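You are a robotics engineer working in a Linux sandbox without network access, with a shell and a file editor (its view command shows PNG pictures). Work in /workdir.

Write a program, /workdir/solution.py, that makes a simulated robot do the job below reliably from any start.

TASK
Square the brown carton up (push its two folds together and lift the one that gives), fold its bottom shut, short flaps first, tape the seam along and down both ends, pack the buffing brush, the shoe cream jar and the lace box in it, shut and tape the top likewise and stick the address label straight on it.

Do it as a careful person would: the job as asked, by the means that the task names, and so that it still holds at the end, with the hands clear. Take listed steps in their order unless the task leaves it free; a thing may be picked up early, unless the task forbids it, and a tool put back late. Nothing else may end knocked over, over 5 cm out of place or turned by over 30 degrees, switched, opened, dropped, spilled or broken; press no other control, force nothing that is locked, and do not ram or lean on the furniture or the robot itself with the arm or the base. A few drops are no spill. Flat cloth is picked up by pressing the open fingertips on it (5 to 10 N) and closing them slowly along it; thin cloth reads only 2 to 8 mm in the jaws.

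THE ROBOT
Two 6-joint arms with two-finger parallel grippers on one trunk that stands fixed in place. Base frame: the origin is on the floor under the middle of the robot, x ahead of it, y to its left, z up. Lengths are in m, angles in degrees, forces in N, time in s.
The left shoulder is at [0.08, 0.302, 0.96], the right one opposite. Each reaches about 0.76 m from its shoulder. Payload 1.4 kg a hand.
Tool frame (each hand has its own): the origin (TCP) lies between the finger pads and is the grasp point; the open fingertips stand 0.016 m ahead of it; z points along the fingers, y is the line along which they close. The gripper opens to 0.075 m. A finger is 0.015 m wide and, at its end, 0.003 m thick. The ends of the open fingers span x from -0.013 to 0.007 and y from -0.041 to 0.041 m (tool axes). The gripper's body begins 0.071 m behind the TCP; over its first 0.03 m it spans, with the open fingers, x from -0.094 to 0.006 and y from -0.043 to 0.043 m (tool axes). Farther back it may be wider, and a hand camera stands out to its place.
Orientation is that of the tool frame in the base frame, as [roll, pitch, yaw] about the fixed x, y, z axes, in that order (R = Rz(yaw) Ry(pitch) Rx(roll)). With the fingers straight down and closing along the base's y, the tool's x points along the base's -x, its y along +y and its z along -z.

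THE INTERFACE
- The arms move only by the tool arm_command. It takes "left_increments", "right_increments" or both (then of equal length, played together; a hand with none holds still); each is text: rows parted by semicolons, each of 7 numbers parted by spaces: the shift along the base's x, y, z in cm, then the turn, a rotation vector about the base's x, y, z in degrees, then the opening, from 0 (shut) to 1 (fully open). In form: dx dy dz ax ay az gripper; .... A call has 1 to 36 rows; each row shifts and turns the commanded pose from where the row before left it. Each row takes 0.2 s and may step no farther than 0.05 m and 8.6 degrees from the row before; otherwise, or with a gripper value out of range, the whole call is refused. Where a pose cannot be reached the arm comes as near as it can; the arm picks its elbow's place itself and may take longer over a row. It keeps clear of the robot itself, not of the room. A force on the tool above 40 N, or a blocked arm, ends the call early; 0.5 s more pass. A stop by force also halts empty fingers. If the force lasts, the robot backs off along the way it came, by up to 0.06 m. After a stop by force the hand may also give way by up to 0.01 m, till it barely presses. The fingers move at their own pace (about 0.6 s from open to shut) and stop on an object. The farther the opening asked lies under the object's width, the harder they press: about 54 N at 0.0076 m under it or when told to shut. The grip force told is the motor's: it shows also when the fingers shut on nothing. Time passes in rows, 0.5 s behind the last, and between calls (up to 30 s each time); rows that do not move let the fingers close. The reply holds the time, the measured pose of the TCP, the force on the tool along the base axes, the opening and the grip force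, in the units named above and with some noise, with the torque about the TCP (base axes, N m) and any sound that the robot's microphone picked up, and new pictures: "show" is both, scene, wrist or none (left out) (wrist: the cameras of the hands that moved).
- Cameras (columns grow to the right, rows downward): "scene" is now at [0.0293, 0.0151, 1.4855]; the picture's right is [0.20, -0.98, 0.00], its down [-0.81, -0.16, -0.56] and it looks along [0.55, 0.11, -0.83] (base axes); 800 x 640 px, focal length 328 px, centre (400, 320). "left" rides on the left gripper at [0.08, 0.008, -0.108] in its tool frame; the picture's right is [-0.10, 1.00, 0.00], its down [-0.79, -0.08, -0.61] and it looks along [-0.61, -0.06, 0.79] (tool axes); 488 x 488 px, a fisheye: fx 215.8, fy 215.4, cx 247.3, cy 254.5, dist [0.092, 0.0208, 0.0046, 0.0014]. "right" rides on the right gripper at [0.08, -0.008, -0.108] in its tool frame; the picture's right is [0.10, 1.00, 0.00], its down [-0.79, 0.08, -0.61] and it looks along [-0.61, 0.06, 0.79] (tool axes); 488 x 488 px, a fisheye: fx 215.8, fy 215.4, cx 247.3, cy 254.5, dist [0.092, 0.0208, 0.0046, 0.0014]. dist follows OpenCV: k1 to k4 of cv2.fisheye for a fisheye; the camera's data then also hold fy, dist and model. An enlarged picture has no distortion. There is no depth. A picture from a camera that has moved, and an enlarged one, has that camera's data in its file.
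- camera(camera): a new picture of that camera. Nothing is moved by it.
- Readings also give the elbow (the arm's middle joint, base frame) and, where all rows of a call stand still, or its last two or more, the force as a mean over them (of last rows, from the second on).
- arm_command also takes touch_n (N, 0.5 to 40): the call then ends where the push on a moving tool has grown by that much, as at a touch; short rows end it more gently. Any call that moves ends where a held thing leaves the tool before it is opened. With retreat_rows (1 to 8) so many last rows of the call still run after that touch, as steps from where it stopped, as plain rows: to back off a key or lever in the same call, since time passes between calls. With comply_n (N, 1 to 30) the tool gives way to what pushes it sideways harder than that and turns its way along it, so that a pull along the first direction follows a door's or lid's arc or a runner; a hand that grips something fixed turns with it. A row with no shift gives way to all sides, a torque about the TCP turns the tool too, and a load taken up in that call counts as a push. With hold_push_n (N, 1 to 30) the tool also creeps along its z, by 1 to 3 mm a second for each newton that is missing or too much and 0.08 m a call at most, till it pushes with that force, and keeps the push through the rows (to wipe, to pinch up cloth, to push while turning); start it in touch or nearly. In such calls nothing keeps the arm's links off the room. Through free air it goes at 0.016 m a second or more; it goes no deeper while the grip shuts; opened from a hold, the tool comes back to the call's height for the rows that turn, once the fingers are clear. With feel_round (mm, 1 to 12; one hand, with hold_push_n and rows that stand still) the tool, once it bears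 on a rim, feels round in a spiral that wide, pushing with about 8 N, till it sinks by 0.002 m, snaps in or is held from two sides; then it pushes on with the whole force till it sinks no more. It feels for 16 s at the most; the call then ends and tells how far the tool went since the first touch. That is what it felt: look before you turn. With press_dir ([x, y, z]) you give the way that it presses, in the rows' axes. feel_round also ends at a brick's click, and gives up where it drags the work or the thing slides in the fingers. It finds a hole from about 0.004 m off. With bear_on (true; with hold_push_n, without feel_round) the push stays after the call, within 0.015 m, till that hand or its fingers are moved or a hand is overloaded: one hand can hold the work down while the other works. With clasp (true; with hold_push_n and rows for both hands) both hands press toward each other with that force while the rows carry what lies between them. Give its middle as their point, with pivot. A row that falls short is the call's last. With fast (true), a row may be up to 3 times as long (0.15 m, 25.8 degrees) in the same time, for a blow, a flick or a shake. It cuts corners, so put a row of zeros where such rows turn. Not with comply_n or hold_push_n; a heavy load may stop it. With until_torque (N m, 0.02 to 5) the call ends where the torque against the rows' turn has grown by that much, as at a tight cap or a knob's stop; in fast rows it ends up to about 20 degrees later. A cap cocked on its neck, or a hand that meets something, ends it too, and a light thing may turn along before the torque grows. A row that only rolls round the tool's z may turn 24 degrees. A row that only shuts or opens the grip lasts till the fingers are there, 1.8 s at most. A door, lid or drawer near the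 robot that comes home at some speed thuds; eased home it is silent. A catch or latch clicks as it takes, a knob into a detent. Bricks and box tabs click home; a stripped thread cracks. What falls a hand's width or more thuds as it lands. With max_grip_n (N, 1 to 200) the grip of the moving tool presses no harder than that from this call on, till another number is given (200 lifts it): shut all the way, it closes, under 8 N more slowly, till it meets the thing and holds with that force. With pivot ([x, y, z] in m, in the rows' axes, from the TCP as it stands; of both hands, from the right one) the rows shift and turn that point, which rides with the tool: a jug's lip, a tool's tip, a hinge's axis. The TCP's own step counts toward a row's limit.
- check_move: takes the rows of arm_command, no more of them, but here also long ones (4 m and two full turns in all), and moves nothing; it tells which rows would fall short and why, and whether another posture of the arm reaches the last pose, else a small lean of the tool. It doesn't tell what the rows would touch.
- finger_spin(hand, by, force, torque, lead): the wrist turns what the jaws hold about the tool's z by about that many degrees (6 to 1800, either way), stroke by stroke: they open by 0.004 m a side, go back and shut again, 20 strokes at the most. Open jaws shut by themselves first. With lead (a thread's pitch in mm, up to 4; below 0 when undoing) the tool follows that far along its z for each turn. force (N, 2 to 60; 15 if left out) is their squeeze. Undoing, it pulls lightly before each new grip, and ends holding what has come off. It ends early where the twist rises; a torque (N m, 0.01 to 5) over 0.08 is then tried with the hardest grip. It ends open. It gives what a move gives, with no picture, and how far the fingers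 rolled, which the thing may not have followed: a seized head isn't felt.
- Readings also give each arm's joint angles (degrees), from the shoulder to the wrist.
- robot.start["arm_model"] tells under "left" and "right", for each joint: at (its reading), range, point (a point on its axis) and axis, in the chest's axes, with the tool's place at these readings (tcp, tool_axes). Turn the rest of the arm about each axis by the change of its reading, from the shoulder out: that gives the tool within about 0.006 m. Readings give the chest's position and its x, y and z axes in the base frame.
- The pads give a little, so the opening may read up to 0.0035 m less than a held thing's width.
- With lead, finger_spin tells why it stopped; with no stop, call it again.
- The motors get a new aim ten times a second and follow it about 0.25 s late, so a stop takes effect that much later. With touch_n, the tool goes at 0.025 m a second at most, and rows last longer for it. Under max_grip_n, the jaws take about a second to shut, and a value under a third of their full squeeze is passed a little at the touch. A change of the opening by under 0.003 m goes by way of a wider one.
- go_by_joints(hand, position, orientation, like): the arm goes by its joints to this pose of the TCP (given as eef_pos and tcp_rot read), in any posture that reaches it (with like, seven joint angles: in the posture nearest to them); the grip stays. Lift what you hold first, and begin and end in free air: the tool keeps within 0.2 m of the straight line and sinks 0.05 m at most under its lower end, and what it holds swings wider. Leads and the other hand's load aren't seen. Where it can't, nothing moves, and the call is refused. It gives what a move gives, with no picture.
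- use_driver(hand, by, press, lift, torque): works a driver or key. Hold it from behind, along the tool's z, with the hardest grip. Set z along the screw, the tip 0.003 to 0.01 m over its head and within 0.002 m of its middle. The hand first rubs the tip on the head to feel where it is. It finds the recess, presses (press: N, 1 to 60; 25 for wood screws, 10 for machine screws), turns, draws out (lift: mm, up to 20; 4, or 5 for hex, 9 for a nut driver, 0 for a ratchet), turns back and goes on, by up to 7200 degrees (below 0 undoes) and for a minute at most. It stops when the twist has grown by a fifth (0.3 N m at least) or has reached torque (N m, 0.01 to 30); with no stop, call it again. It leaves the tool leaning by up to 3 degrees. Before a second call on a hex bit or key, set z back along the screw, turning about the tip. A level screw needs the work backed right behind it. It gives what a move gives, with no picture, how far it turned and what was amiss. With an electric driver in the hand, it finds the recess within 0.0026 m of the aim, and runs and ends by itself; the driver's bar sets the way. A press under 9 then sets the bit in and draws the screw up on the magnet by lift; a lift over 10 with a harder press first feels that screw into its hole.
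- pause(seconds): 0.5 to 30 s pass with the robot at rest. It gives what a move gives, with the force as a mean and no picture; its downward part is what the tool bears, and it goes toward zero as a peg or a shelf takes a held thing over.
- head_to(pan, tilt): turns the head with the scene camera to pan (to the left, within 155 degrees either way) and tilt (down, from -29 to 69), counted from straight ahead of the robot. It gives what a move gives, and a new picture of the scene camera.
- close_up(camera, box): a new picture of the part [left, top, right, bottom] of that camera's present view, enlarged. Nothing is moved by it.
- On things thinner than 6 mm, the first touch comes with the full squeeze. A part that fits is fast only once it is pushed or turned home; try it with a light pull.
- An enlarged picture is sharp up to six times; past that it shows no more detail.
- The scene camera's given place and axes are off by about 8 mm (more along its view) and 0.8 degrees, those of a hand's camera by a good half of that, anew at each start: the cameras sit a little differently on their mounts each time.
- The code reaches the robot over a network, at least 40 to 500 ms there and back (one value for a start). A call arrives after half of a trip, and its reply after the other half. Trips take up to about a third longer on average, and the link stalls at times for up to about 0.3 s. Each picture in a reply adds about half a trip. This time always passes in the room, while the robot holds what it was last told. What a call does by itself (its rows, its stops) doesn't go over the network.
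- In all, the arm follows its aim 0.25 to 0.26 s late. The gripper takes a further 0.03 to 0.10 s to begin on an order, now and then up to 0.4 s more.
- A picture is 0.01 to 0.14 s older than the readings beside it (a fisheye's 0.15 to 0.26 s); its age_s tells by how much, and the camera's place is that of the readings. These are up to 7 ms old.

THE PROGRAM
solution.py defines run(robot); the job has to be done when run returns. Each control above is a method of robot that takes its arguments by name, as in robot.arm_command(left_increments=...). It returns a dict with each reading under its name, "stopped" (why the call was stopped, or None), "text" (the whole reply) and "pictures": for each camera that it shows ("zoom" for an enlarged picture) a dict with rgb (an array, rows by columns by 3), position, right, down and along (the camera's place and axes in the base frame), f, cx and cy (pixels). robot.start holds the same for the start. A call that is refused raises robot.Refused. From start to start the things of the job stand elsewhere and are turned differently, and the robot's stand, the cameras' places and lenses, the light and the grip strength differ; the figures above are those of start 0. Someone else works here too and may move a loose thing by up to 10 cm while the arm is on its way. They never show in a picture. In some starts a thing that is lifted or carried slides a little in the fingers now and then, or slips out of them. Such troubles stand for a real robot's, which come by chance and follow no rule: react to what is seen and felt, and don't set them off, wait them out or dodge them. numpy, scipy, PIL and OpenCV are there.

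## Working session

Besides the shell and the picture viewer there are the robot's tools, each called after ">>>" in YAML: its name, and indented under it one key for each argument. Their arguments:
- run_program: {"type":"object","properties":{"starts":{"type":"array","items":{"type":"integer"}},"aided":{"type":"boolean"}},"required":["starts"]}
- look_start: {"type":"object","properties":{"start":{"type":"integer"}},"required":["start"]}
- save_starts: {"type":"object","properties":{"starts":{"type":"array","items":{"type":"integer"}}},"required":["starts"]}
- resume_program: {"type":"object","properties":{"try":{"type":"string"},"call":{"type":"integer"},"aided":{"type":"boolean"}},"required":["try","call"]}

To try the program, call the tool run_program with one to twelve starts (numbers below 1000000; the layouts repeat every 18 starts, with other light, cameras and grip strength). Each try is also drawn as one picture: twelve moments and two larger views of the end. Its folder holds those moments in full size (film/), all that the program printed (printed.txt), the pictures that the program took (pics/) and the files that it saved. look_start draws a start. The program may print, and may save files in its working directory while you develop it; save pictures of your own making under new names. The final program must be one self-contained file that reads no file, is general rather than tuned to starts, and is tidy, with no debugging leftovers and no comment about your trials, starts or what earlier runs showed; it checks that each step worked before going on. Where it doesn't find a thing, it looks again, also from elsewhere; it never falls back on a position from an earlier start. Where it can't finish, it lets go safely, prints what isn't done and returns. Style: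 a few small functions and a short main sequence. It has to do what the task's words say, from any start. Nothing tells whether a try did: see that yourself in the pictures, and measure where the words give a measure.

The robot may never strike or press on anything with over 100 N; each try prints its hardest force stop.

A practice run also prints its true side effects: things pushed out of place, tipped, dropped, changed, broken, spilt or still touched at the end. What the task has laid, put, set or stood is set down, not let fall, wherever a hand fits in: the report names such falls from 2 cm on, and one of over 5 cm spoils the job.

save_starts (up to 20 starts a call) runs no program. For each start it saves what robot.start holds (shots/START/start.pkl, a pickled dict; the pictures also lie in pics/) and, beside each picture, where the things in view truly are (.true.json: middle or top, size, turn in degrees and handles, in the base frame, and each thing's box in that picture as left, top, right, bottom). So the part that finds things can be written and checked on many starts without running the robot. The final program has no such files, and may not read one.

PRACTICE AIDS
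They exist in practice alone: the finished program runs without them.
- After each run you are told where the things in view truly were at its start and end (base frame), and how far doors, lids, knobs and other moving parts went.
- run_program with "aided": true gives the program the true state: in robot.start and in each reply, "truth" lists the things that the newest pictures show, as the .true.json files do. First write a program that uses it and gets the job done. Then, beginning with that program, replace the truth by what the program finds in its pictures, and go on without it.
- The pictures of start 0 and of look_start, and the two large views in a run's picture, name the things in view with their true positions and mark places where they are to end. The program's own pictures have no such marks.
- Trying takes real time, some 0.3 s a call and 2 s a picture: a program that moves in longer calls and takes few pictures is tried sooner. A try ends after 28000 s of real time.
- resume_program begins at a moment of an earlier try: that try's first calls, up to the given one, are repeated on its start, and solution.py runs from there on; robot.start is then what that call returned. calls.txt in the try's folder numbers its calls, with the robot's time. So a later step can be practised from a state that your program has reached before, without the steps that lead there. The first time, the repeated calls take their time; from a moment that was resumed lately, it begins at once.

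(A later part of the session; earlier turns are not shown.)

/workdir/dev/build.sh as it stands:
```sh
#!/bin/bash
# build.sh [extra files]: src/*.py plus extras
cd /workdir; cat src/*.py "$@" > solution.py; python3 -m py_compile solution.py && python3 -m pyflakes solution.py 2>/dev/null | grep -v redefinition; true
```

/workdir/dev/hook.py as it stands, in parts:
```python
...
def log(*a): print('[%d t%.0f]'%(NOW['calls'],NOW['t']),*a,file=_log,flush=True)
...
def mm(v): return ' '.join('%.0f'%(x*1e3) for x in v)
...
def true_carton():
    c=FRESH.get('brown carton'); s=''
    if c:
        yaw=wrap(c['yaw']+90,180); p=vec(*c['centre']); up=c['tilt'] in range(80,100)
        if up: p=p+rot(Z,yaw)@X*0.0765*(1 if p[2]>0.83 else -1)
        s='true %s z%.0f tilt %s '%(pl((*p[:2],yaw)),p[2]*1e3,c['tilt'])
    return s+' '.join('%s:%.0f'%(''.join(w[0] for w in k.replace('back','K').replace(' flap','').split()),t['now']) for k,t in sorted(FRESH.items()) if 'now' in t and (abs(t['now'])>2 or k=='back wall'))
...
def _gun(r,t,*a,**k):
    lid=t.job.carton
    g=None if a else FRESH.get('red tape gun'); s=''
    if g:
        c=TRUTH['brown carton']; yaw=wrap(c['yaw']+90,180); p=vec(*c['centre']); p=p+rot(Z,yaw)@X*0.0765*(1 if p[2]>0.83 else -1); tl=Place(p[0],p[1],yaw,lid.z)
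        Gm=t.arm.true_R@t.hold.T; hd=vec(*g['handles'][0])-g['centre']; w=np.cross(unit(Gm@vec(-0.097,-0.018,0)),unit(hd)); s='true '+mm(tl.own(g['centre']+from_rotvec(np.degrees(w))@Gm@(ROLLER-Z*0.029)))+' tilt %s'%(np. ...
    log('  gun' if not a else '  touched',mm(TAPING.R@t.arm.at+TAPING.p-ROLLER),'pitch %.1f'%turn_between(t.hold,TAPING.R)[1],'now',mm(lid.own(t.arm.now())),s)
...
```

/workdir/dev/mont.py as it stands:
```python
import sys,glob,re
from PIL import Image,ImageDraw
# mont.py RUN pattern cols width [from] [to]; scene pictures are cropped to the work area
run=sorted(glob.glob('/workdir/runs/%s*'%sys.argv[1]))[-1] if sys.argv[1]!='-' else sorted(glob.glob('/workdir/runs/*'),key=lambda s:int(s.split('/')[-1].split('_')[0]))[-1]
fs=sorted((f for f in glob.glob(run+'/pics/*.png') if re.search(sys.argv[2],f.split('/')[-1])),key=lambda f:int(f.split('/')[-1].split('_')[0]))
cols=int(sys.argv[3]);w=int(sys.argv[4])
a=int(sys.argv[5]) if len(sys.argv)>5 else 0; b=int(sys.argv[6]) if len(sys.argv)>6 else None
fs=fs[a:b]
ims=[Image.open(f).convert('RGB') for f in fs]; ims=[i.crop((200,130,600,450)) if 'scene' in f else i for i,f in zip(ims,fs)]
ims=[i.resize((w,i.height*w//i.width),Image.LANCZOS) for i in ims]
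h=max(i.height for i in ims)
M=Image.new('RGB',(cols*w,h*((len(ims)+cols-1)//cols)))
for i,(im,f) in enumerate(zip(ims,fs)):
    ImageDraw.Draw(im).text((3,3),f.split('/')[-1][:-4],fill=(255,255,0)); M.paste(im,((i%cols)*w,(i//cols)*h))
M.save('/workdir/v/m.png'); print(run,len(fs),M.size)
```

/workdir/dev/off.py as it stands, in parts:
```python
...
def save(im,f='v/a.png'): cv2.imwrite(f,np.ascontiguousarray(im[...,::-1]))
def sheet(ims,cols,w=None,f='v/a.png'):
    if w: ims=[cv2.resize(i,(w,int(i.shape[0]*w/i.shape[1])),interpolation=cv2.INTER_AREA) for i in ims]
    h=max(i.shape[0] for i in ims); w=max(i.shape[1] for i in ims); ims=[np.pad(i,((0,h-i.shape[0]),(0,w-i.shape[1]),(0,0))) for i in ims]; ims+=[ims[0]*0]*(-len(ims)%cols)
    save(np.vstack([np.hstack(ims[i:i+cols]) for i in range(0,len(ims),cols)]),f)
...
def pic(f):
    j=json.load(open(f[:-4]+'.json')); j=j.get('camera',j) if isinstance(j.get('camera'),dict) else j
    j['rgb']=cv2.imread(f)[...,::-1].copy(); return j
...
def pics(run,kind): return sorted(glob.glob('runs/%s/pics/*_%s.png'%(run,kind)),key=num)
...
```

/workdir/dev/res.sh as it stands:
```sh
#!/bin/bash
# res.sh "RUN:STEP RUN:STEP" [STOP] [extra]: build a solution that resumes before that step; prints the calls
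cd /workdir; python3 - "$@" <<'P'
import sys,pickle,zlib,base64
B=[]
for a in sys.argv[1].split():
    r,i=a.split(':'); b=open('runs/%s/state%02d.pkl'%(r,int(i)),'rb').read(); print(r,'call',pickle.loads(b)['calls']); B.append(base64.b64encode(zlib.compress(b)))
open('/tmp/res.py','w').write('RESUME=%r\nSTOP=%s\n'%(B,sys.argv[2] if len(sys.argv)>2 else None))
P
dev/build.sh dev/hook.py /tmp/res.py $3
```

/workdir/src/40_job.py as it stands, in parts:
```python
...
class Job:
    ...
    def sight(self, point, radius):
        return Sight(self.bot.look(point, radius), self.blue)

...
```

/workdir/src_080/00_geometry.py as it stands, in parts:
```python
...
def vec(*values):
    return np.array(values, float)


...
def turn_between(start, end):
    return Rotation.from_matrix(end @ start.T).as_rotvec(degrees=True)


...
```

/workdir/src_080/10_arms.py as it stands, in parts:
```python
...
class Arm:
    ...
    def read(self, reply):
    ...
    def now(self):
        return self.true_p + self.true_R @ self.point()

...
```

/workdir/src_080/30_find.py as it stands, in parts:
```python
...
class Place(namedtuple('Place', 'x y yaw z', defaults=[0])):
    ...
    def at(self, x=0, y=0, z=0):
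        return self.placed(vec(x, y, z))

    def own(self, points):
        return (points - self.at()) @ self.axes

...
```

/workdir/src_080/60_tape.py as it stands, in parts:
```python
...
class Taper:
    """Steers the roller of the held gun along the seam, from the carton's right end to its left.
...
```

```bash
cd /workdir; cat /tmp/b.py; cat /tmp/a.py; cat dev/off.py; ls runs/080_start6 runs/080_start6/film
```

```text
exec(open('/workdir/dev/off.py').read())
import re
ims=[]
def zoom_at(run,call):
    calls=open('runs/%s/calls.txt'%run).read().split('\n'); n=sum(1 for c in calls[:call] if 'close_up' in c); return pics(run,'zoom')[n-1]
for r in (0,1,5,6,7,9,10,13):
    run='080_start%d'%r; L=open('runs/%s/log.txt'%run).read().split('\n')
    for step in (13,25):
        i=[k for k,l in enumerate(L) if '== %d '%step in l]
        if not i: continue
        l=L[i[0]-1]; call=int(l[1:].split()[0]); c=[float(v) for v in re.search(r'carton \(([^)]*)\)',l)[1].split()]; lid=Place(c[0]/1e3,c[1]/1e3,c[2],HINGES[1 if step==13 else 3])
        S=scene_sight(run,zoom_at(run,call))
        u,v=np.meshgrid(np.arange(-0.08,0.08,0.0007),np.arange(0.012,-0.11,-0.0007)); px=np.float32(S.view.project(lid.placed(np.dstack([-u,u*0+HALF_LENGTH,v]))))
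        im=np.float32(cv2.GaussianBlur(cv2.remap(S.view.rgb,px,None,cv2.INTER_LINEAR),(0,0),1.5))+1; ratio=im[...,0]/im[...,1]; ref=np.median(ratio[40:90,:60]); g=np.uint8(np.clip((ratio/ref-1)*700+60,0,255)); g=np.dstack([g]*3)
        for z in (0,0.025,0.05,0.075): cv2.line(g,(0,int((z+0.012)/0.0007)),(25,int((z+0.012)/0.0007)),(255,0,0),1)
        cv2.putText(g,'%d/%d'%(r,step),(150,165),0,0.6,(255,255,0),1); ims.append(g); print(r,step,'%.3f'%(np.median(ratio[35:65,100:130])/ref))
sheet(ims,6)
exec(open('/workdir/dev/off.py').read())
import re
ims=[]
def zoom_at(run,call):
    calls=open('runs/%s/calls.txt'%run).read().split('\n'); n=sum(1 for c in calls[:call] if 'close_up' in c); return pics(run,'zoom')[n-1]
for r in (0,1,5,6,7,9,10,13):
    run='080_start%d'%r; L=open('runs/%s/log.txt'%run).read().split('\n')
    for step in (13,25):
        i=[k for k,l in enumerate(L) if '== %d '%step in l]
        if not i: continue
        l=L[i[0]-1]; call=int(l[1:].split()[0]); c=[float(v) for v in re.search(r'carton \(([^)]*)\)',l)[1].split()]; lid=Place(c[0]/1e3,c[1]/1e3,c[2],HINGES[1 if step==13 else 3])
        S=scene_sight(run,zoom_at(run,call))
        parts=[lid.placed(block(0.02,0.05,0.004,0.004,0,y)) for y in(-0.08,-0.027,0.027,0.08)]+[lid.placed(block(0.02,0,-0.03,-0.005,0,HALF_LENGTH))]
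        print(r,step,['%.2f'%S.share('tape',[p]) for p in parts]); 
        im=S.view.rgb.copy(); im[S.masks['tape']>0]=im[S.masks['tape']>0]//2+np.uint8([120,0,120]); ims.append(draw(S,parts,im=im)[120:520,150:650])
sheet(ims,4,380)
import os,glob,pickle,json,sys,time; os.chdir('/workdir')
for f in sorted(glob.glob('src/*.py')): exec(compile(open(f).read(),f,'exec'))
np.set_printoptions(precision=4,suppress=True,linewidth=200)
def save(im,f='v/a.png'): cv2.imwrite(f,np.ascontiguousarray(im[...,::-1]))
def sheet(ims,cols,w=None,f='v/a.png'):
    if w: ims=[cv2.resize(i,(w,int(i.shape[0]*w/i.shape[1])),interpolation=cv2.INTER_AREA) for i in ims]
    h=max(i.shape[0] for i in ims); w=max(i.shape[1] for i in ims); ims=[np.pad(i,((0,h-i.shape[0]),(0,w-i.shape[1]),(0,0))) for i in ims]; ims+=[ims[0]*0]*(-len(ims)%cols)
    save(np.vstack([np.hstack(ims[i:i+cols]) for i in range(0,len(ims),cols)]),f)
def survey_of(d):
    S=pickle.load(open(d+'/survey.pkl','rb')); return [View(*v) for v in S['views']],S['truth']
def true_flat(T):
    w=T['back wall']; a=-vec(*w['axis'][:2],0); l=np.cross(Z,a); return vec(*w['pivot'][:2],TABLE)+l*0.185,bearing(a)
RUNS=sorted(glob.glob('runs/070_*'),key=lambda s:int(s.split('start')[1]))
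LAY=pickle.load(open('dev/layouts.pkl','rb'))
def layout(d): return LAY[int(d.split('start')[1])%18]
def start_truth(d):
    T=dict(survey_of(d)[1]); T.update({k:t for k,t in layout(d).items() if isinstance(t,dict)})
    n=int(d.split('start')[1])%18
    T.setdefault('red tape gun',dict(centre=[0.548,-0.384,0.769],yaw=12) if n==6 else dict(centre=[0.439,-0.327,0.769],yaw=10)); return T
def pic(f):
    j=json.load(open(f[:-4]+'.json')); j=j.get('camera',j) if isinstance(j.get('camera'),dict) else j
    j['rgb']=cv2.imread(f)[...,::-1].copy(); return j
def fake_job(n):
    L=LAY[n]; job=Job.__new__(Job); job.held={}; job.homes={}; job.carton=None; job.turns=0; job.fold_height=0.01; job.folds=[0]*4
    def P(k,turn=0,period=180):
        t=L[k]; return Place(*t['centre'][:2],wrap(t['yaw']+turn,period))
    job.places={JAR:P('shoe cream jar',0,10),BRUSH:P('buffing brush'),LACES:P('lace box'),FLAT:Place(*L['flat'][0],L['flat'][1])}
    job.places[GUN]=P('red tape gun',0,360) if 'red tape gun' in L else Place(0.548,-0.384,12)
    if 'label feeder' in L: f=P('label feeder',90); job.places[LABEL]=Place(*f.at(-0.026)[:2],f.yaw)
    else:
        d=[d for d in RUNS if int(d.split('start')[1])==n]; t=d and survey_of(d[0])[1].get('address label'); job.places[LABEL]=Place(*t['centre'][:2],wrap(t['yaw']+90,180)) if t else Place(0.63,0.27,0)
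    job.front,_,job.right_edge,job.left_edge=L['table']
    if n==12: job.front,job.right_edge,job.left_edge=0.19,-0.6,0.6
    if job.left_edge<0.5: job.left_edge=0.55
    plan(job); return job
def num(f): return int(f.split('/')[-1].split('_')[0])
def pics(run,kind): return sorted(glob.glob('runs/%s/pics/*_%s.png'%(run,kind)),key=num)
def state(run): return pickle.load(open(sorted(glob.glob('runs/%s/state*.pkl'%run))[-1],'rb'))
def scene_sight(run,f):
    st=state(run); return Sight(View(pic(f)).mounted(st['mounts']['scene']),st['job']['blue'])
def draw(S,parts,col=(0,255,0),im=None):
    im=S.view.rgb.copy() if im is None else im
    for p in parts: cv2.polylines(im,[cv2.convexHull(np.int32(S.view.project(p)))],True,col,1)
    return im
def job_at(run,i):
    def rich(x): return Place(*x[1:]) if isinstance(x,tuple) and len(x)==5 and isinstance(x[0],str) else {k:rich(v) for k,v in x.items()} if isinstance(x,dict) else x
    st=rich(pickle.load(open('runs/%s/state%02d.pkl'%(run,i),'rb'))); job=Job.__new__(Job); vars(job).update(st['job']); job.held={}
    job.places={t:st['places'][t.name] for t in(FLAT,GUN,JAR,BRUSH,LACES,LABEL) if t.name in st['places']}; job.homes={}; job.st=st; return job
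Thing.__repr__=lambda t:t.name
from types import SimpleNamespace as NS
def _with_bot(f):
    def g(*a):
        job=f(*a); job.bot=NS(arms={h:NS(error=job.st['arms'][h]['error'] if hasattr(job,'st') else np.zeros(9)) for h in SIDE}); return job
    return g
job_at=_with_bot(job_at); _fake=fake_job; fake_job=_with_bot(fake_job)
runs/080_start6:
calls.txt
film
film.png
log.txt
pics
printed.txt
solution.py
state01.pkl
state02.pkl
state03.pkl
state04.pkl
state05.pkl
state06.pkl
state07.pkl
state08.pkl
state09.pkl
state10.pkl
state11.pkl
state12.pkl
state13.pkl
state14.pkl
state15.pkl
state16.pkl
state17.pkl

runs/080_start6/film:
00_0s.png
01_42s.png
02_64s.png
03_109s.png
04_165s.png
05_236s.png
06_297s.png
07_389s.png
08_579s.png
09_733s.png
10_811s.png
11_858s.png
```

```bash
cd /workdir; cat > /tmp/c.py <<'E'
exec(open('/workdir/dev/off.py').read())
import re
def zoom_at(run,call):
    calls=open('runs/%s/calls.txt'%run).read().split('\n'); n=sum(1 for c in calls[:call] if 'close_up' in c); return pics(run,'zoom')[n-1]
ims=[]
for r in (6,13):
    run='080_start%d'%r; L=open('runs/%s/log.txt'%run).read().split('\n')
    for l in L:
        if '  gun ' in l:
            print(l); ims.append(pic(zoom_at(run,int(l[1:].split()[0])))['rgb'])
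sheet(ims[:2],2,700)
E
python3 /tmp/c.py; grep -n "roller\|blade\|plate" dev/*.py | head -20; ls dev v
```

```text
[317 t544]   gun -3 4 1 pitch 0.4 now -2 -179 -29 true -6 -180 -31 tilt [ 0.1 -0.4  0.7]
[279 t542]   gun -2 1 -3 pitch 0.7 now 2 -175 -31 true 3 -178 -29 tilt [ 0.  -0.2  1. ]
dev/arms.py:15:def gun_balls(roller,G):
dev/arms.py:16:    P=lambda *v: roller+G@(A(v)-ROLLER)
dev/ta.py:9:    w=np.cross(unit(G@A(-0.097,-0.018,0)),unit(hd)); roller=A(t['centre'])+Rot.from_rotvec(w).as_matrix()@G@ROLLER
dev/ta.py:10:    if fix: b.R.use(b.R.Rm.T@(roller-b.R.tcp))
dev/ta.py:11:    return roller
dev:
arms.py
ba0.py
ba1.py
ba2.py
build.sh
cal.py
chk.py
clr.py
dry.py
dryall.sh
ed.py
fl.py
fp.py
geo.py
gun.py
hand.py
hook.py
kin0.py
lay.py
lay2.py
lay3.py
layouts.pkl
lf.py
lib.py
lib_old.py
mk.sh
mont.py
off.py
pk.py
rect.py
res.sh
sq.py
st.py
sum.sh
t1.py
t2.py
ta.py
tc.py
tf.py
tp.py
x_crack.py

v:
a.png
b.png
lay0.png
lay1.png
m.png
```

View /workdir/v/a.png

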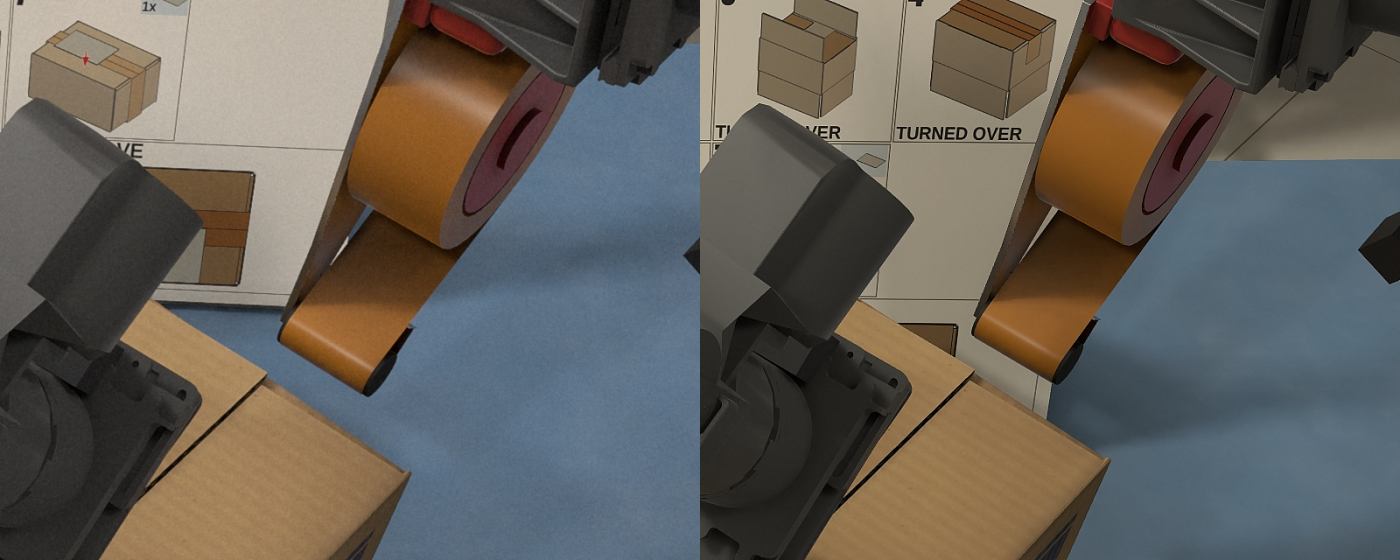

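```bash
cd /workdir; python3 - <<'E'
exec(open('/workdir/dev/off.py').read())
f=pics('080_start13','zoom')[0]; im=pic(f)['rgb']; print(im.shape); save(im)
E
cat > /tmp/x.py <<'E'

_roll=Taper.roll
def _roll2(t,place,normal,press=0,tries=1):
    _roll(t,place,normal,press,tries)
    if place[0]>0.1 and press>3 and (place[1]>0 or abs(place[1]+0.008)<1e-4 or place[1]<-0.054):
        a=t.arm; lid=t.job.carton; F=vec(*t.bot.reply['right_ft_force'])@lid.axes; FL=vec(*t.bot.reply['left_ft_force'])@lid.axes
        t.job.sight(lid.at(0,0.12,0),0.12); _gun(None,t); t.bot.robot.camera(camera='right'); t.bot.robot.camera(camera='left')
        log('   F',F.round(1),FL.round(1),'q',a.read_q.round(),'turn',(turn_between(a.R,a.true_R)@lid.axes).round(1),'left',mm(lid.own(t.bot.left.now())),true_carton())
Taper.roll=_roll2
E
dev/res.sh "080_start6:12 080_start1:12 080_start5:12" 13 /tmp/x.py
```

```text
(640, 800, 3)
080_start6 call 282
080_start1 call 287
080_start5 call 245
```

View /workdir/v/a.png

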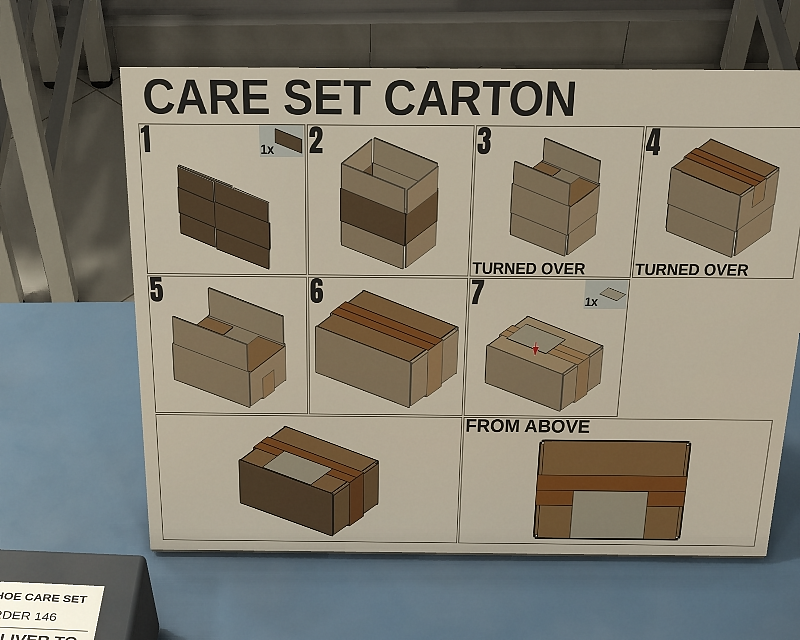

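>>> resume_program:
  try: "080_start6"
  call: 282
  aided: true

```text
start 6: the program ran to its end; ended at 572 s after 51 calls; force stops 0; side effects: none; picture: runs/086_start6/film.png
truly, at the start (base frame, m): brown carton middle [0.446, 0.013, 0.742], turned -13.0 degrees; buffing brush middle [0.428, 0.23, 0.757], turned 34.0 degrees; brown carton inside top [0.436, -0.03, 0.818], turned -13.0 degrees; shoe cream jar middle [0.502, -0.237, 0.76], turned -142.0 degrees; lace box middle [0.539, 0.359, 0.752], turned -15.0 degrees; address label middle [0.657, 0.223, 0.815], turned -76.0 degrees; brown carton left top flap middle [0.43, 0.104, 0.748], turned to 0.0 degrees (shut 90.0, open 0.0); brown carton front top flap middle [0.465, 0.1, 0.742], turned to 0.0 degrees (shut 90.0, open 0.0); brown carton left bottom flap middle [0.393, -0.062, 0.748], turned to 0.0 degrees (shut 90.0, open 0.0); brown carton left wall middle [0.411, 0.021, 0.748], turned to 2.0 degrees (shut 90.0, open 0.0); brown carton front bottom flap middle [0.426, -0.073, 0.742], turned to 0.0 degrees (shut 90.0, open 0.0); brown carton back top flap middle [0.612, 0.067, 0.751], turned to 0.0 degrees (shut 90.0, open 0.0); brown carton back wall middle [0.592, -0.02, 0.751], turned to 178.0 degrees (shut 90.0, open 0.0); label feeder middle [0.683, 0.229, 0.777], turned -76.0 degrees; brown carton back bottom flap middle [0.572, -0.107, 0.751], turned to 0.0 degrees (shut 90.0, open 0.0)
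truly, at the end (base frame, m): brown carton middle [0.395, -0.163, 0.866], turned -45.0 degrees; buffing brush middle [0.434, 0.382, 0.757], turned 96.0 degrees; brown carton inside top [0.449, -0.108, 0.911], turned -45.0 degrees; shoe cream jar middle [0.387, -0.362, 0.761], turned -137.0 degrees; lace box middle [0.539, 0.359, 0.752], turned -15.0 degrees; address label middle [0.657, 0.223, 0.815], turned -76.0 degrees; red tape gun middle [0.497, -0.478, 0.769], turned -105.0 degrees; brown carton right wall middle [0.53, -0.189, 0.866], turned to 87.4 degrees (shut 90.0, open 0.0); brown carton right top flap middle [0.53, -0.189, 0.782], turned to 0.0 degrees (shut 90.0, open 0.0); brown carton right bottom flap middle [0.504, -0.161, 0.912], turned to 91.2 degrees (shut 90.0, open 0.0); brown carton front top flap middle [0.395, -0.162, 0.778], turned to 1.4 degrees (shut 90.0, open 0.0); brown carton left wall middle [0.372, -0.031, 0.866], turned to 87.4 degrees (shut 90.0, open 0.0); brown carton front bottom flap middle [0.416, -0.141, 0.94], turned to 53.3 degrees (shut 90.0, open 0.0); brown carton left bottom flap middle [0.398, -0.06, 0.914], turned to 89.4 degrees (shut 90.0, open 0.0); label feeder middle [0.683, 0.229, 0.777], turned -76.0 degrees; brown carton back bottom flap middle [0.486, -0.08, 0.94], turned to 52.7 degrees (shut 90.0, open 0.0)
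truly, parts that move: brown carton left top flap turns from 90 (shut) to 0 (open) degrees: 0 at the start, 0 to 1.5 on the way, 1 at the end; brown carton front top flap turns from 90 (shut) to 0 (open) degrees: 0 at the start, -0.6 to 1.7 on the way, 1.4 at the end; brown carton left bottom flap turns from 90 (shut) to 0 (open) degrees: 0 at the start, 0 to 145.2 on the way, 89.4 at the end; brown carton left wall turns from 90 (shut) to 0 (open) degrees: 2 at the start, 2 to 135 on the way, 87.4 at the end; brown carton front bottom flap turns from 90 (shut) to 0 (open) degrees: 0 at the start, -1.5 to 90.4 on the way, 53.3 at the end; brown carton back top flap turns from 90 (shut) to 0 (open) degrees: 0 at the start, -0.9 to 1.8 on the way, -0.4 at the end; brown carton back wall turns from 90 (shut) to 0 (open) degrees: 178 at the start, 45 to 178 on the way, 92.6 at the end; brown carton back bottom flap turns from 90 (shut) to 0 (open) degrees: 0 at the start, -1.5 to 89.5 on the way, 52.7 at the end
GAVE UP 12 tape the bottom
```

>>> resume_program:
  try: "080_start1"
  call: 287
  aided: true

```text
start 1: the program ran to its end; ended at 574 s after 51 calls; force stops 0; side effects: none; picture: runs/087_start1/film.png
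truly, at the start (base frame, m): brown carton middle [0.401, -0.001, 0.742], turned -66.0 degrees; buffing brush middle [0.368, 0.178, 0.757], turned 0.0 degrees; brown carton inside top [0.36, -0.02, 0.818], turned -66.0 degrees; shoe cream jar middle [0.507, -0.47, 0.76], turned 24.0 degrees; lace box middle [0.339, 0.3, 0.752], turned -146.0 degrees; address label middle [0.502, 0.29, 0.815], turned -75.0 degrees; brown carton front bottom flap middle [0.32, -0.038, 0.742], turned to 0.0 degrees (shut 90.0, open 0.0); brown carton left bottom flap middle [0.309, -0.004, 0.748], turned to 0.0 degrees (shut 90.0, open 0.0); brown carton back bottom flap middle [0.382, -0.174, 0.751], turned to 0.0 degrees (shut 90.0, open 0.0); brown carton left wall middle [0.387, 0.031, 0.748], turned to 2.0 degrees (shut 90.0, open 0.0); brown carton back wall middle [0.463, -0.138, 0.751], turned to 178.0 degrees (shut 90.0, open 0.0); brown carton left top flap middle [0.464, 0.066, 0.748], turned to 0.0 degrees (shut 90.0, open 0.0); label feeder middle [0.527, 0.297, 0.777], turned -75.0 degrees; brown carton front top flap middle [0.482, 0.035, 0.742], turned to 0.0 degrees (shut 90.0, open 0.0); brown carton back top flap middle [0.544, -0.101, 0.751], turned to 0.0 degrees (shut 90.0, open 0.0); red tape gun middle [0.445, -0.332, 0.769], turned -1.0 degrees
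truly, at the end (base frame, m): brown carton middle [0.392, -0.16, 0.866], turned -47.0 degrees; buffing brush middle [0.346, 0.401, 0.757], turned 0.0 degrees; brown carton inside top [0.448, -0.107, 0.911], turned -47.0 degrees; shoe cream jar middle [0.389, -0.46, 0.761], turned 25.0 degrees; lace box middle [0.466, 0.428, 0.752], turned -57.0 degrees; address label middle [0.502, 0.29, 0.815], turned -75.0 degrees; red tape gun middle [0.494, -0.478, 0.769], turned -104.0 degrees; label feeder middle [0.527, 0.297, 0.777], turned -75.0 degrees; brown carton right wall middle [0.527, -0.191, 0.866], turned to 87.4 degrees (shut 90.0, open 0.0); brown carton right top flap middle [0.527, -0.191, 0.782], turned to 0.0 degrees (shut 90.0, open 0.0); brown carton right bottom flap middle [0.502, -0.162, 0.913], turned to 91.0 degrees (shut 90.0, open 0.0); brown carton front top flap middle [0.393, -0.159, 0.778], turned to 1.3 degrees (shut 90.0, open 0.0); brown carton left wall middle [0.374, -0.028, 0.866], turned to 87.4 degrees (shut 90.0, open 0.0); brown carton front bottom flap middle [0.414, -0.139, 0.94], turned to 53.3 degrees (shut 90.0, open 0.0); brown carton left bottom flap middle [0.399, -0.057, 0.914], turned to 89.2 degrees (shut 90.0, open 0.0); brown carton back bottom flap middle [0.486, -0.08, 0.94], turned to 53.0 degrees (shut 90.0, open 0.0)
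truly, parts that move: brown carton front bottom flap turns from 90 (shut) to 0 (open) degrees: 0 at the start, -0.7 to 90.4 on the way, 53.3 at the end; brown carton left bottom flap turns from 90 (shut) to 0 (open) degrees: 0 at the start, -0.1 to 144.5 on the way, 89.2 at the end; brown carton back bottom flap turns from 90 (shut) to 0 (open) degrees: 0 at the start, -1.5 to 89.9 on the way, 53 at the end; brown carton left wall turns from 90 (shut) to 0 (open) degrees: 2 at the start, 2 to 135 on the way, 87.4 at the end; brown carton back wall turns from 90 (shut) to 0 (open) degrees: 178 at the start, 45 to 178 on the way, 92.6 at the end; brown carton left top flap turns from 90 (shut) to 0 (open) degrees: 0 at the start, 0 to 1.5 on the way, 0.8 at the end; brown carton front top flap turns from 90 (shut) to 0 (open) degrees: 0 at the start, 0 to 2.1 on the way, 1.3 at the end; brown carton back top flap turns from 90 (shut) to 0 (open) degrees: 0 at the start, -1 to 1.6 on the way, -1 at the end
GAVE UP 12 tape the bottom
```

```bash
cd /workdir; grep -v '      \. ' runs/086_start6/log.txt | cut -c1-260 | head -30
```

```text
[283 t493] == 12 tape the bottom real 692
[284 t493]   carton (452 -111 44) [19. -1. 85. 85.] 0.70 0.016 spill -0.00 true (453 -110 43) z866 tilt 90 Kw:93 fb:18 lb:88 lw:87 rb:93 rw:87
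[295 t510]   carton (454 -112 48) [90. 17. 85. 85.] 0.80 0.012 spill 0.01 true (454 -109 46) z866 tilt 90 Kb:19 Kw:93 fb:90 lb:90 lw:87 rb:91 rw:87
[301 t522]   carton (453 -112 46) [90. 90. 90. 90.] 0.75 0.014 spill 0.01 true (453 -111 46) z866 tilt 90 Kb:89 Kw:92 fb:90 lb:91 lw:88 rb:91 rw:88
[306 t530]   locate tape gun wrist (487 -488 -105) 0.97 0.00 true (492 -486 -105) z769 tilt 0
[310 t535]   picked tape gun gap 0.0218
[314 t541]   carton (454 -112 46) [90. 90. 90. 90.] 0.75 0.014 spill 0.01 true (452 -112 46) z866 tilt 90 Kb:90 Kw:92 fb:90 lb:91 lw:88 rb:91 rw:88
[317 t544]   gun -4 5 -0 pitch 0.1 now -1 -177 -29 true -0 -178 -31 tilt [-0.1  0.6  0.6]
[333 t572]   put (495 -480 -105)
[333 t572] CRASH 748, in tape
    lay_tape(job, taper)
    ~~~~~~~~^^^^^^^^^^^^
  File "solution.py", line 1700, in lay_tape
    taper.touch((-WALL, -0.05, 88), -Y, taper.ray)
    ~~~~~~~~~~~^^^^^^^^^^^^^^^^^^^^^^^^^^^^^^^^^^^
  File "solution.py", line 1954, in new
    r=old(*a,**k); f(r,*a,**k); return r
  File "solution.py", line 1680, in touch
    self.roll(place, normal)
    ~~~~~~~~~^^^^^^^^^^^^^^^
  File "solution.py", line 2030, in _roll2
    _roll(t,place,normal,press,tries)
    ~~~~~^^^^^^^^^^^^^^^^^^^^^^^^^^^^
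  File "solution.py", line 1954, in new
    r=old(*a,**k); f(r,*a,**k); return r
                   ~^^^^^^^^^^
TypeError: <lambda>() takes from 4 to 5 positional arguments but 6 were given

[333 t572] GAVE UP
```

```bash
cd /workdir; sed -i 's/_roll(t,place,normal,press,tries)/_roll(t,place,normal,press,tries=tries)/' /tmp/x.py; dev/res.sh "080_start6:12 080_start1:12" 13 /tmp/x.py; cat dev/dry.py | head -70; cat dev/dryall.sh
```

```text
080_start6 call 282
080_start1 call 287
# kinematic dry run of all layouts: margins and clearances
exec(open('/workdir/dev/off.py').read())
import inspect
G=globals(); REC={}; CUR=dict(job=None,step='')
class FakeRobot:
    Refused=Exception
def where():
    names=[(f.function,f.lineno) for f in inspect.stack(0) if f.filename.startswith('src/') and f.filename[4:6] in('40','50','60','70')]
    return '%s:%d'%names[0]+('<'+names[1][0] if len(names)>1 else '')
def note(kind,val,limit,txt=''):
    if val<limit:
        k=(CUR['step'],kind,where()); 
        if val<REC.get(k,(99,))[0]: REC[k]=(val,txt)
def fread(a,reply):
    pass
_cmd=Arm.command
def fcmd(a):
    r=_cmd(a); job=CUR['job']; p=a.p-a.R@a.point(); a.true_p,a.true_R,a.true_q=p,a.R,a.q; a.gap=a.grip*OPENING
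    held=job.held.get(a.hand)
    if held: a.gap=held[1].width
    note('give '+a.hand[0],1000*(0.11-norm(r[0]-p)),0)
    q=a.q; m=np.minimum(q-LIMITS[:,0],LIMITS[:,1]-q); note('limit '+a.hand[0],m.min(),1.5,'J%d'%(m.argmin()+1)); note('straight '+a.hand[0],q[2]-14,8)
    balls=hand_balls(a.hand,p,a.R,max(a.grip,a.gap/OPENING)); a.balls=balls
    for t,pl in job.places.items():
        if t is FLAT or t is CUR.get('but') or t in [h[0] for h in job.held.values()]: continue
        d=distance(balls[:,:3],pl,t.bulk)-balls[:,3]; note('near %s %s'%(a.hand[0],t.name.split()[-1]),1000*d.min(),6,'b%d'%d.argmin())
    o=job.bot.arms[OTHER[a.hand]]
    if hasattr(o,'balls'): note('hands',1000*(norm(balls[:,None,:3]-o.balls[None,:,:3])-balls[:,3,None]-o.balls[None,:,3]).min(),8)
    if job.carton is not None and job.turns%2:
        c=job.carton._replace(z=0); note('carton '+a.hand[0],1000*(distance(balls[8:,:3],c,[block(2*HALF_WIDTH,2*HALF_LENGTH,0,job.carton.z)])-balls[8:,3]).min(),3 if 'pack' not in CUR['step'] else -99)
    if job.carton is not None and where().startswith(('tip_over','slide','pack','tape','stick','square','pick','hover','take_label')) and any(f.function=='travel' for f in inspect.stack(0)):
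        c=job.carton._replace(z=0); up=job.turns%2; top=(job.carton.z+FLAP*(job.folds[0]<80)) if up else 2*HALF_WIDTH
        note('travel '+a.hand[0],1000*(distance(balls[:,:3],c,[block(2*HALF_WIDTH if up else 0.254,2*HALF_LENGTH,0,top)])-balls[:,3]).min(),10)
    if held:
        th,g=held; R=a.R@g.R.T; pts=p+(np.vstack(th.bulk)-g.p)@R.T
        if th is GUN and job.carton and job.turns%2 and where().startswith(('tape','put','cut','hover','take')): note('gun-carton',1000*distance(pts,job.carton._replace(z=0),[block(2*HALF_WIDTH,2*HALF_LENGTH,0,job.carton.z)]).min(),30)
        for t,pl in job.places.items():
            if t is not FLAT and t is not th: note('load %s-%s'%(th.name.split()[-1],t.name.split()[-1]),1000*distance(pts,pl,t.bulk).min(),3)
    return r
Arm.command=fcmd
Bot.send=lambda *a,**k: None; Bot.pause=lambda *a,**k: None; Bot.heard=lambda *a: False
def require(c,msg):
    if not c and ('reach' in msg): raise Failed(msg)
def carton_near(job):
    if job.carton is None: return
    parts=np.vstack(job.carton_parts((*job.carton[:3],*(job.folds if job.turns%2 else [0]))))
    for t,pl in job.places.items():
        if t is not FLAT and t not in [h[0] for h in job.held.values()]: note('carton-'+t.name.split()[-1],1000*distance(parts,pl,t.bulk).min(),12)
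Job.see_carton=lambda j,*a,**k: (carton_near(j),(None,vec(0,0,0,0)))[1]
Job.find=lambda j,t,*a,**k: j.places[t]
Taper.see_gun=lambda t,**k: setattr(t,'ray',unit(vec(.6,-.3,-.7)))
def look_down(job,hand,thing): return job.places[thing]
def see_flat(job):
    f=job.places[FLAT]
    if CUR.get('dragged'):
        g=job.flat_spot; f=job.places[FLAT]=Place(g.x,g.y,f.yaw+np.clip(g.yaw-f.yaw,-25,25))
    CUR['dragged']=1; out=f.placed(np.array([(x,y,0.006) for x in np.linspace(-.127,.127,9) for y in np.linspace(-.185,.185,13)]))
    for t,pl in job.places.items():
        if t is not FLAT: note('flat-'+t.name.split()[-1],1000*distance(out,pl,t.bulk).min(),5)
    return f
def wrapbut(name,which):
    old=G[name]
    def new(job,*a,**k):
        keep=CUR.get('but'); CUR['but']=which(job,*a); r=old(job,*a,**k); CUR['but']=keep; return r
    G[name]=new
wrapbut('pick',lambda j,t,*a:t); wrapbut('put',lambda j,h,*a:j.held[h][0]); wrapbut('take_label',lambda j:LABEL)
_put=put
def put(job,hand,place):
    if CUR['step'].startswith(('make room','lay the tape')): MOVES.append('%s>(%.0f %.0f %.0f)'%(job.held[hand][0].name.split()[-1],place.x*1e3,place.y*1e3,place.yaw))
    return _put(job,hand,place)
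cd /workdir; python3 dev/dry.py ${1:-1:99} 0 1 2 3 4 5 6 7 8 > /tmp/d1.txt 2>&1 & python3 dev/dry.py ${1:-1:99} 9 10 11 12 13 14 15 16 17 > /tmp/d2.txt 2>&1; wait
grep -h '^[0-9]' /tmp/d1.txt /tmp/d2.txt | sed 's/flat [0-9]* -[0-9]*//; s/[a-z]*>([-0-9]* [-0-9]* [-0-9]*) //g' | cut -c1-200 | grep 'tip\|slide\|FAIL'; grep -hv '^[0-9]' /tmp/d1.txt /tmp/d2.txt | sort | cut -c1-200
```

>>> resume_program:
  try: "080_start6"
  call: 282
  aided: true

```text
start 6: the program ran to its end; ended at 644 s after 130 calls; force stops 0; side effects: none; picture: runs/088_start6/film.png
truly, at the start (base frame, m): brown carton middle [0.446, 0.013, 0.742], turned -13.0 degrees; buffing brush middle [0.428, 0.23, 0.757], turned 34.0 degrees; brown carton inside top [0.436, -0.03, 0.818], turned -13.0 degrees; shoe cream jar middle [0.502, -0.237, 0.76], turned -142.0 degrees; lace box middle [0.539, 0.359, 0.752], turned -15.0 degrees; address label middle [0.657, 0.223, 0.815], turned -76.0 degrees; brown carton left top flap middle [0.43, 0.104, 0.748], turned to 0.0 degrees (shut 90.0, open 0.0); brown carton front top flap middle [0.465, 0.1, 0.742], turned to 0.0 degrees (shut 90.0, open 0.0); brown carton left bottom flap middle [0.393, -0.062, 0.748], turned to 0.0 degrees (shut 90.0, open 0.0); brown carton left wall middle [0.411, 0.021, 0.748], turned to 2.0 degrees (shut 90.0, open 0.0); brown carton front bottom flap middle [0.426, -0.073, 0.742], turned to 0.0 degrees (shut 90.0, open 0.0); brown carton back top flap middle [0.612, 0.067, 0.751], turned to 0.0 degrees (shut 90.0, open 0.0); brown carton back wall middle [0.592, -0.02, 0.751], turned to 178.0 degrees (shut 90.0, open 0.0); label feeder middle [0.683, 0.229, 0.777], turned -76.0 degrees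; brown carton back bottom flap middle [0.572, -0.107, 0.751], turned to 0.0 degrees (shut 90.0, open 0.0)
truly, at the end (base frame, m): brown carton middle [0.4, -0.167, 0.866], turned -44.0 degrees; buffing brush middle [0.434, 0.382, 0.757], turned 96.0 degrees; brown carton inside top [0.454, -0.112, 0.911], turned -44.0 degrees; shoe cream jar middle [0.387, -0.362, 0.761], turned -137.0 degrees; lace box middle [0.539, 0.359, 0.752], turned -15.0 degrees; address label middle [0.657, 0.223, 0.815], turned -76.0 degrees; brown carton front bottom flap middle [0.427, -0.14, 0.917], turned to 90.3 degrees (shut 90.0, open 0.0); brown carton front top flap middle [0.4, -0.167, 0.778], turned to 1.2 degrees (shut 90.0, open 0.0); brown carton right bottom flap middle [0.509, -0.165, 0.912], turned to 91.1 degrees (shut 90.0, open 0.0); brown carton left bottom flap middle [0.402, -0.064, 0.913], turned to 90.0 degrees (shut 90.0, open 0.0); brown carton right wall middle [0.536, -0.193, 0.866], turned to 87.6 degrees (shut 90.0, open 0.0); brown carton back bottom flap middle [0.485, -0.089, 0.917], turned to 90.3 degrees (shut 90.0, open 0.0); brown carton left wall middle [0.376, -0.036, 0.866], turned to 87.6 degrees (shut 90.0, open 0.0); red tape gun middle [0.495, -0.48, 0.769], turned -105.0 degrees; brown carton left top flap middle [0.376, -0.037, 0.782], turned to 0.9 degrees (shut 90.0, open 0.0); brown carton back wall middle [0.512, -0.062, 0.866], turned to 92.4 degrees (shut 90.0, open 0.0)
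truly, parts that move: brown carton left top flap turns from 90 (shut) to 0 (open) degrees: 0 at the start, 0 to 1.1 on the way, 0.9 at the end; brown carton front top flap turns from 90 (shut) to 0 (open) degrees: 0 at the start, 0 to 2.7 on the way, 1.2 at the end; brown carton left bottom flap turns from 90 (shut) to 0 (open) degrees: 0 at the start, 0 to 90.6 on the way, 90 at the end; brown carton left wall turns from 90 (shut) to 0 (open) degrees: 2 at the start, 2 to 87.6 on the way, 87.6 at the end; brown carton front bottom flap turns from 90 (shut) to 0 (open) degrees: 0 at the start, 0 to 90.4 on the way, 90.3 at the end; brown carton back top flap turns from 90 (shut) to 0 (open) degrees: 0 at the start, -1.1 to 1.8 on the way, 0.3 at the end; brown carton back wall turns from 90 (shut) to 0 (open) degrees: 178 at the start, 92.4 to 178 on the way, 92.4 at the end; brown carton back bottom flap turns from 90 (shut) to 0 (open) degrees: 0 at the start, -1.3 to 90.3 on the way, 90.3 at the end
DONE
```

```bash
cd /workdir; awk '/roll 102/{f=1} f' runs/088_start6/log.txt | grep -v '      \. roll' | cut -c1-230 | head -34; python3 dev/mont.py 088_start6 'zoom|right' 4 400 -8; ls runs/088_start6/pics | tail -14
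```

```text
[369 t598]     roll 102 16 e36 N5.5 at 2 104 19 steer [ 1.3 -0.5  0. ] rips 14 RIP
[370 t598]   gun -4 -0 2 pitch 0.4 now 2 104 19 true 3 98 13 tilt [ 0.1 -0.3  0.1]
[372 t598]    F [-2.2 -2.9 -0.2] [-0.2  0.6 12.6] q [ 73.  -5. 133. -31. 126. -53.] turn [ 0.2 -0.6  0.3] left 53 11 17 true (453 -112 46) z866 tilt 90 Kb:90 Kw:92 fb:90 lb:90 lw:88 rb:91
[373 t601]       . fly:1629 r 356 -20 910 lag 3 -0 -2 g22
[374 t602]       . fly:1630 r 357 -20 909 lag 2 -0 -1 g22
[375 t602]       . lay_tape:1715 l 482 -68 934 lag -5 8 -13 g0 off 103/20
[376 t603]     roll 126 -8 e36 N0.0 at 1 130 -10 steer [-0.5  0.   0.4] rips 14 
[377 t604]     roll 126 -8 e36 N1.8 at 2 131 -8 steer [-1.1  0.   0.5] rips 14 
[378 t605]     roll 126 -8 e36 N1.8 at -3 127 -7 steer [-0.3 -0.   0. ] rips 14 
[379 t606]     roll 126 -8 e36 N3.2 at -3 127 -9 steer [ 0.4 -0.  -0.2] rips 14 
[380 t606]   gun 0 3 2 pitch 0.4 now -3 127 -9 true -3 123 -9 tilt [ 0.1 -0.7  1.6]
[382 t606]    F [-3.3  0.3 -3.7] [ 1.1 -1.3 12.8] q [ 77.   1. 134. -37. 132. -53.] turn [ 0.4 -0.1 -0.5] left 53 11 17 true (453 -112 46) z866 tilt 90 Kb:90 Kw:92 fb:90 lb:90 lw:88 rb:91
[382 t606]   touched 0 3 2 pitch 0.4 now -3 127 -9 
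[383 t607]     roll 126 -8 e36 N4.5 at -2 127 -9 steer [ 0.8  0.  -0.4] rips 15 RIP
[384 t607]   gun 0 3 2 pitch 0.4 now -2 127 -9 true -3 122 -8 tilt [ 0.1 -0.7  2.2]
[386 t607]    F [-3.9  0.9 -4.4] [ 1.1 -1.3 13.5] q [ 77.   2. 134. -37. 133. -53.] turn [ 0.4 -0.1 -0.5] left 53 11 17 true (453 -112 46) z866 tilt 90 Kb:90 Kw:92 fb:90 lb:90 lw:88 rb:91
[387 t608]     roll 126 -17 e36 N4.5 at -2 127 -16 steer [ 1.5  0.  -0.8] rips 15 
[388 t609]     roll 126 -27 e36 N4.5 at -2 126 -27 steer [ 1.5  0.  -1.1] rips 15 
[389 t610]     roll 126 -36 e36 N4.5 at -2 126 -37 steer [ 1.5  0.  -1.3] rips 15 
[390 t611]     roll 126 -46 e36 N4.5 at -2 126 -47 steer [ 1.5  0.  -1.3] rips 15 
[391 t612]     roll 126 -55 e36 N4.5 at -2 127 -57 steer [ 1.5  0.  -1.3] rips 15 
[392 t612]   gun 0 3 2 pitch 0.4 now -2 127 -57 true 0 123 -57 tilt [-0.   0.   1.5]
[394 t612]    F [-0.4  4.  -1.7] [ 0.8 -1.6 13.4] q [ 77.   9. 139. -50. 132. -53.] turn [ 0.4 -0.4 -0.5] left 53 11 17 true (453 -112 46) z866 tilt 90 Kb:90 Kw:92 fb:90 lb:90 lw:88 rb:91
[395 t613]       . fly:1629 r 361 -24 865 lag 3 -1 2 g22
[396 t614]       . fly:1630 r 363 -23 867 lag 1 -1 -1 g22
[397 t614]       . fly:1629 r 363 -23 868 lag 0 -1 -1 g22
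[398 t615]       . fly:1630 r 364 -24 867 lag -1 -1 -1 g22
[399 t619]       . cut_tape:1726 l 422 249 970 lag -2 1 0 g0
[400 t624]   >> ['heard: snap']
[400 t624]       . fly:1629 r 333 6 978 lag -0 0 -2 g22
[401 t625]       . fly:1630 r 333 6 979 lag -0 0 -2 g22
[402 t627]       . cut_tape:1733 r 591 -256 1003 lag 4 2 -6 g22
[403 t631]       . tape:1751 r 414 -401 912 lag 6 1 -2 g22
[404 t634]       . put:1065 r 488 -433 789 lag 2 3 -2 g22
/workdir/runs/088_start6 8 (1600, 800)
428_right.json
428_right.png
429_left.json
429_left.png
436_zoom.json
436_zoom.png
437_right.json
437_right.png
438_left.json
438_left.png
456_zoom.json
456_zoom.png
457_zoom.json
457_zoom.png
```

View /workdir/v/m.png

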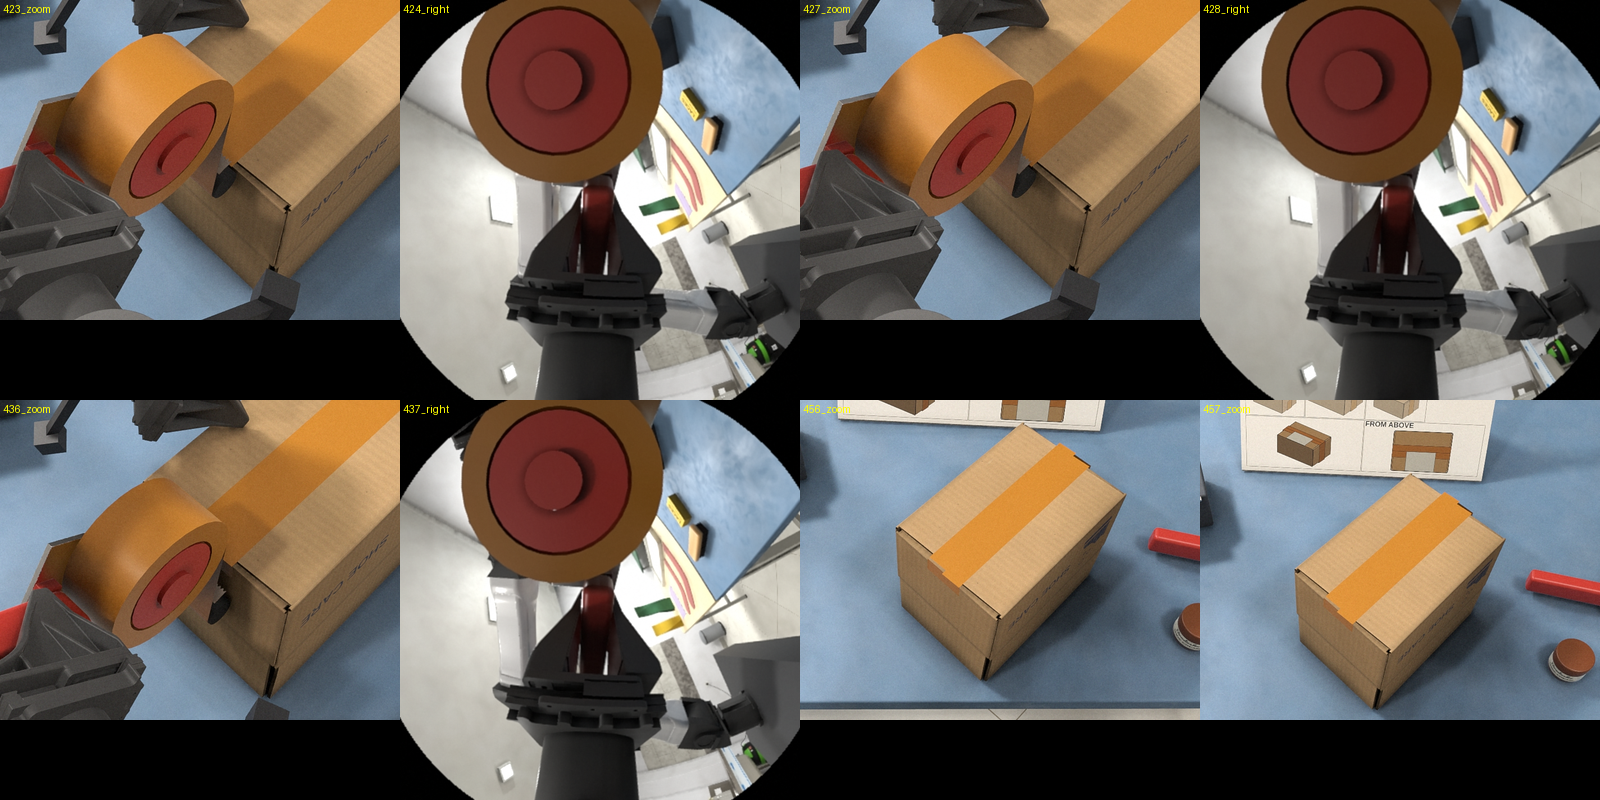

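```bash
cd /workdir; python3 - <<'E'
exec(open('/workdir/dev/off.py').read())
ims=[cv2.resize(cv2.imread('runs/088_start6/pics/%s.png'%n)[y:y+300,x:x+300,::-1],(600,600),interpolation=cv2.INTER_CUBIC) for n,x,y in (('427_zoom',300,220),('436_zoom',300,240),('456_zoom',180,250))]
ims=[np.uint8(255*(i/255)**0.65) for i in ims]
sheet(ims,3)
E
```

```text
(no output)
```

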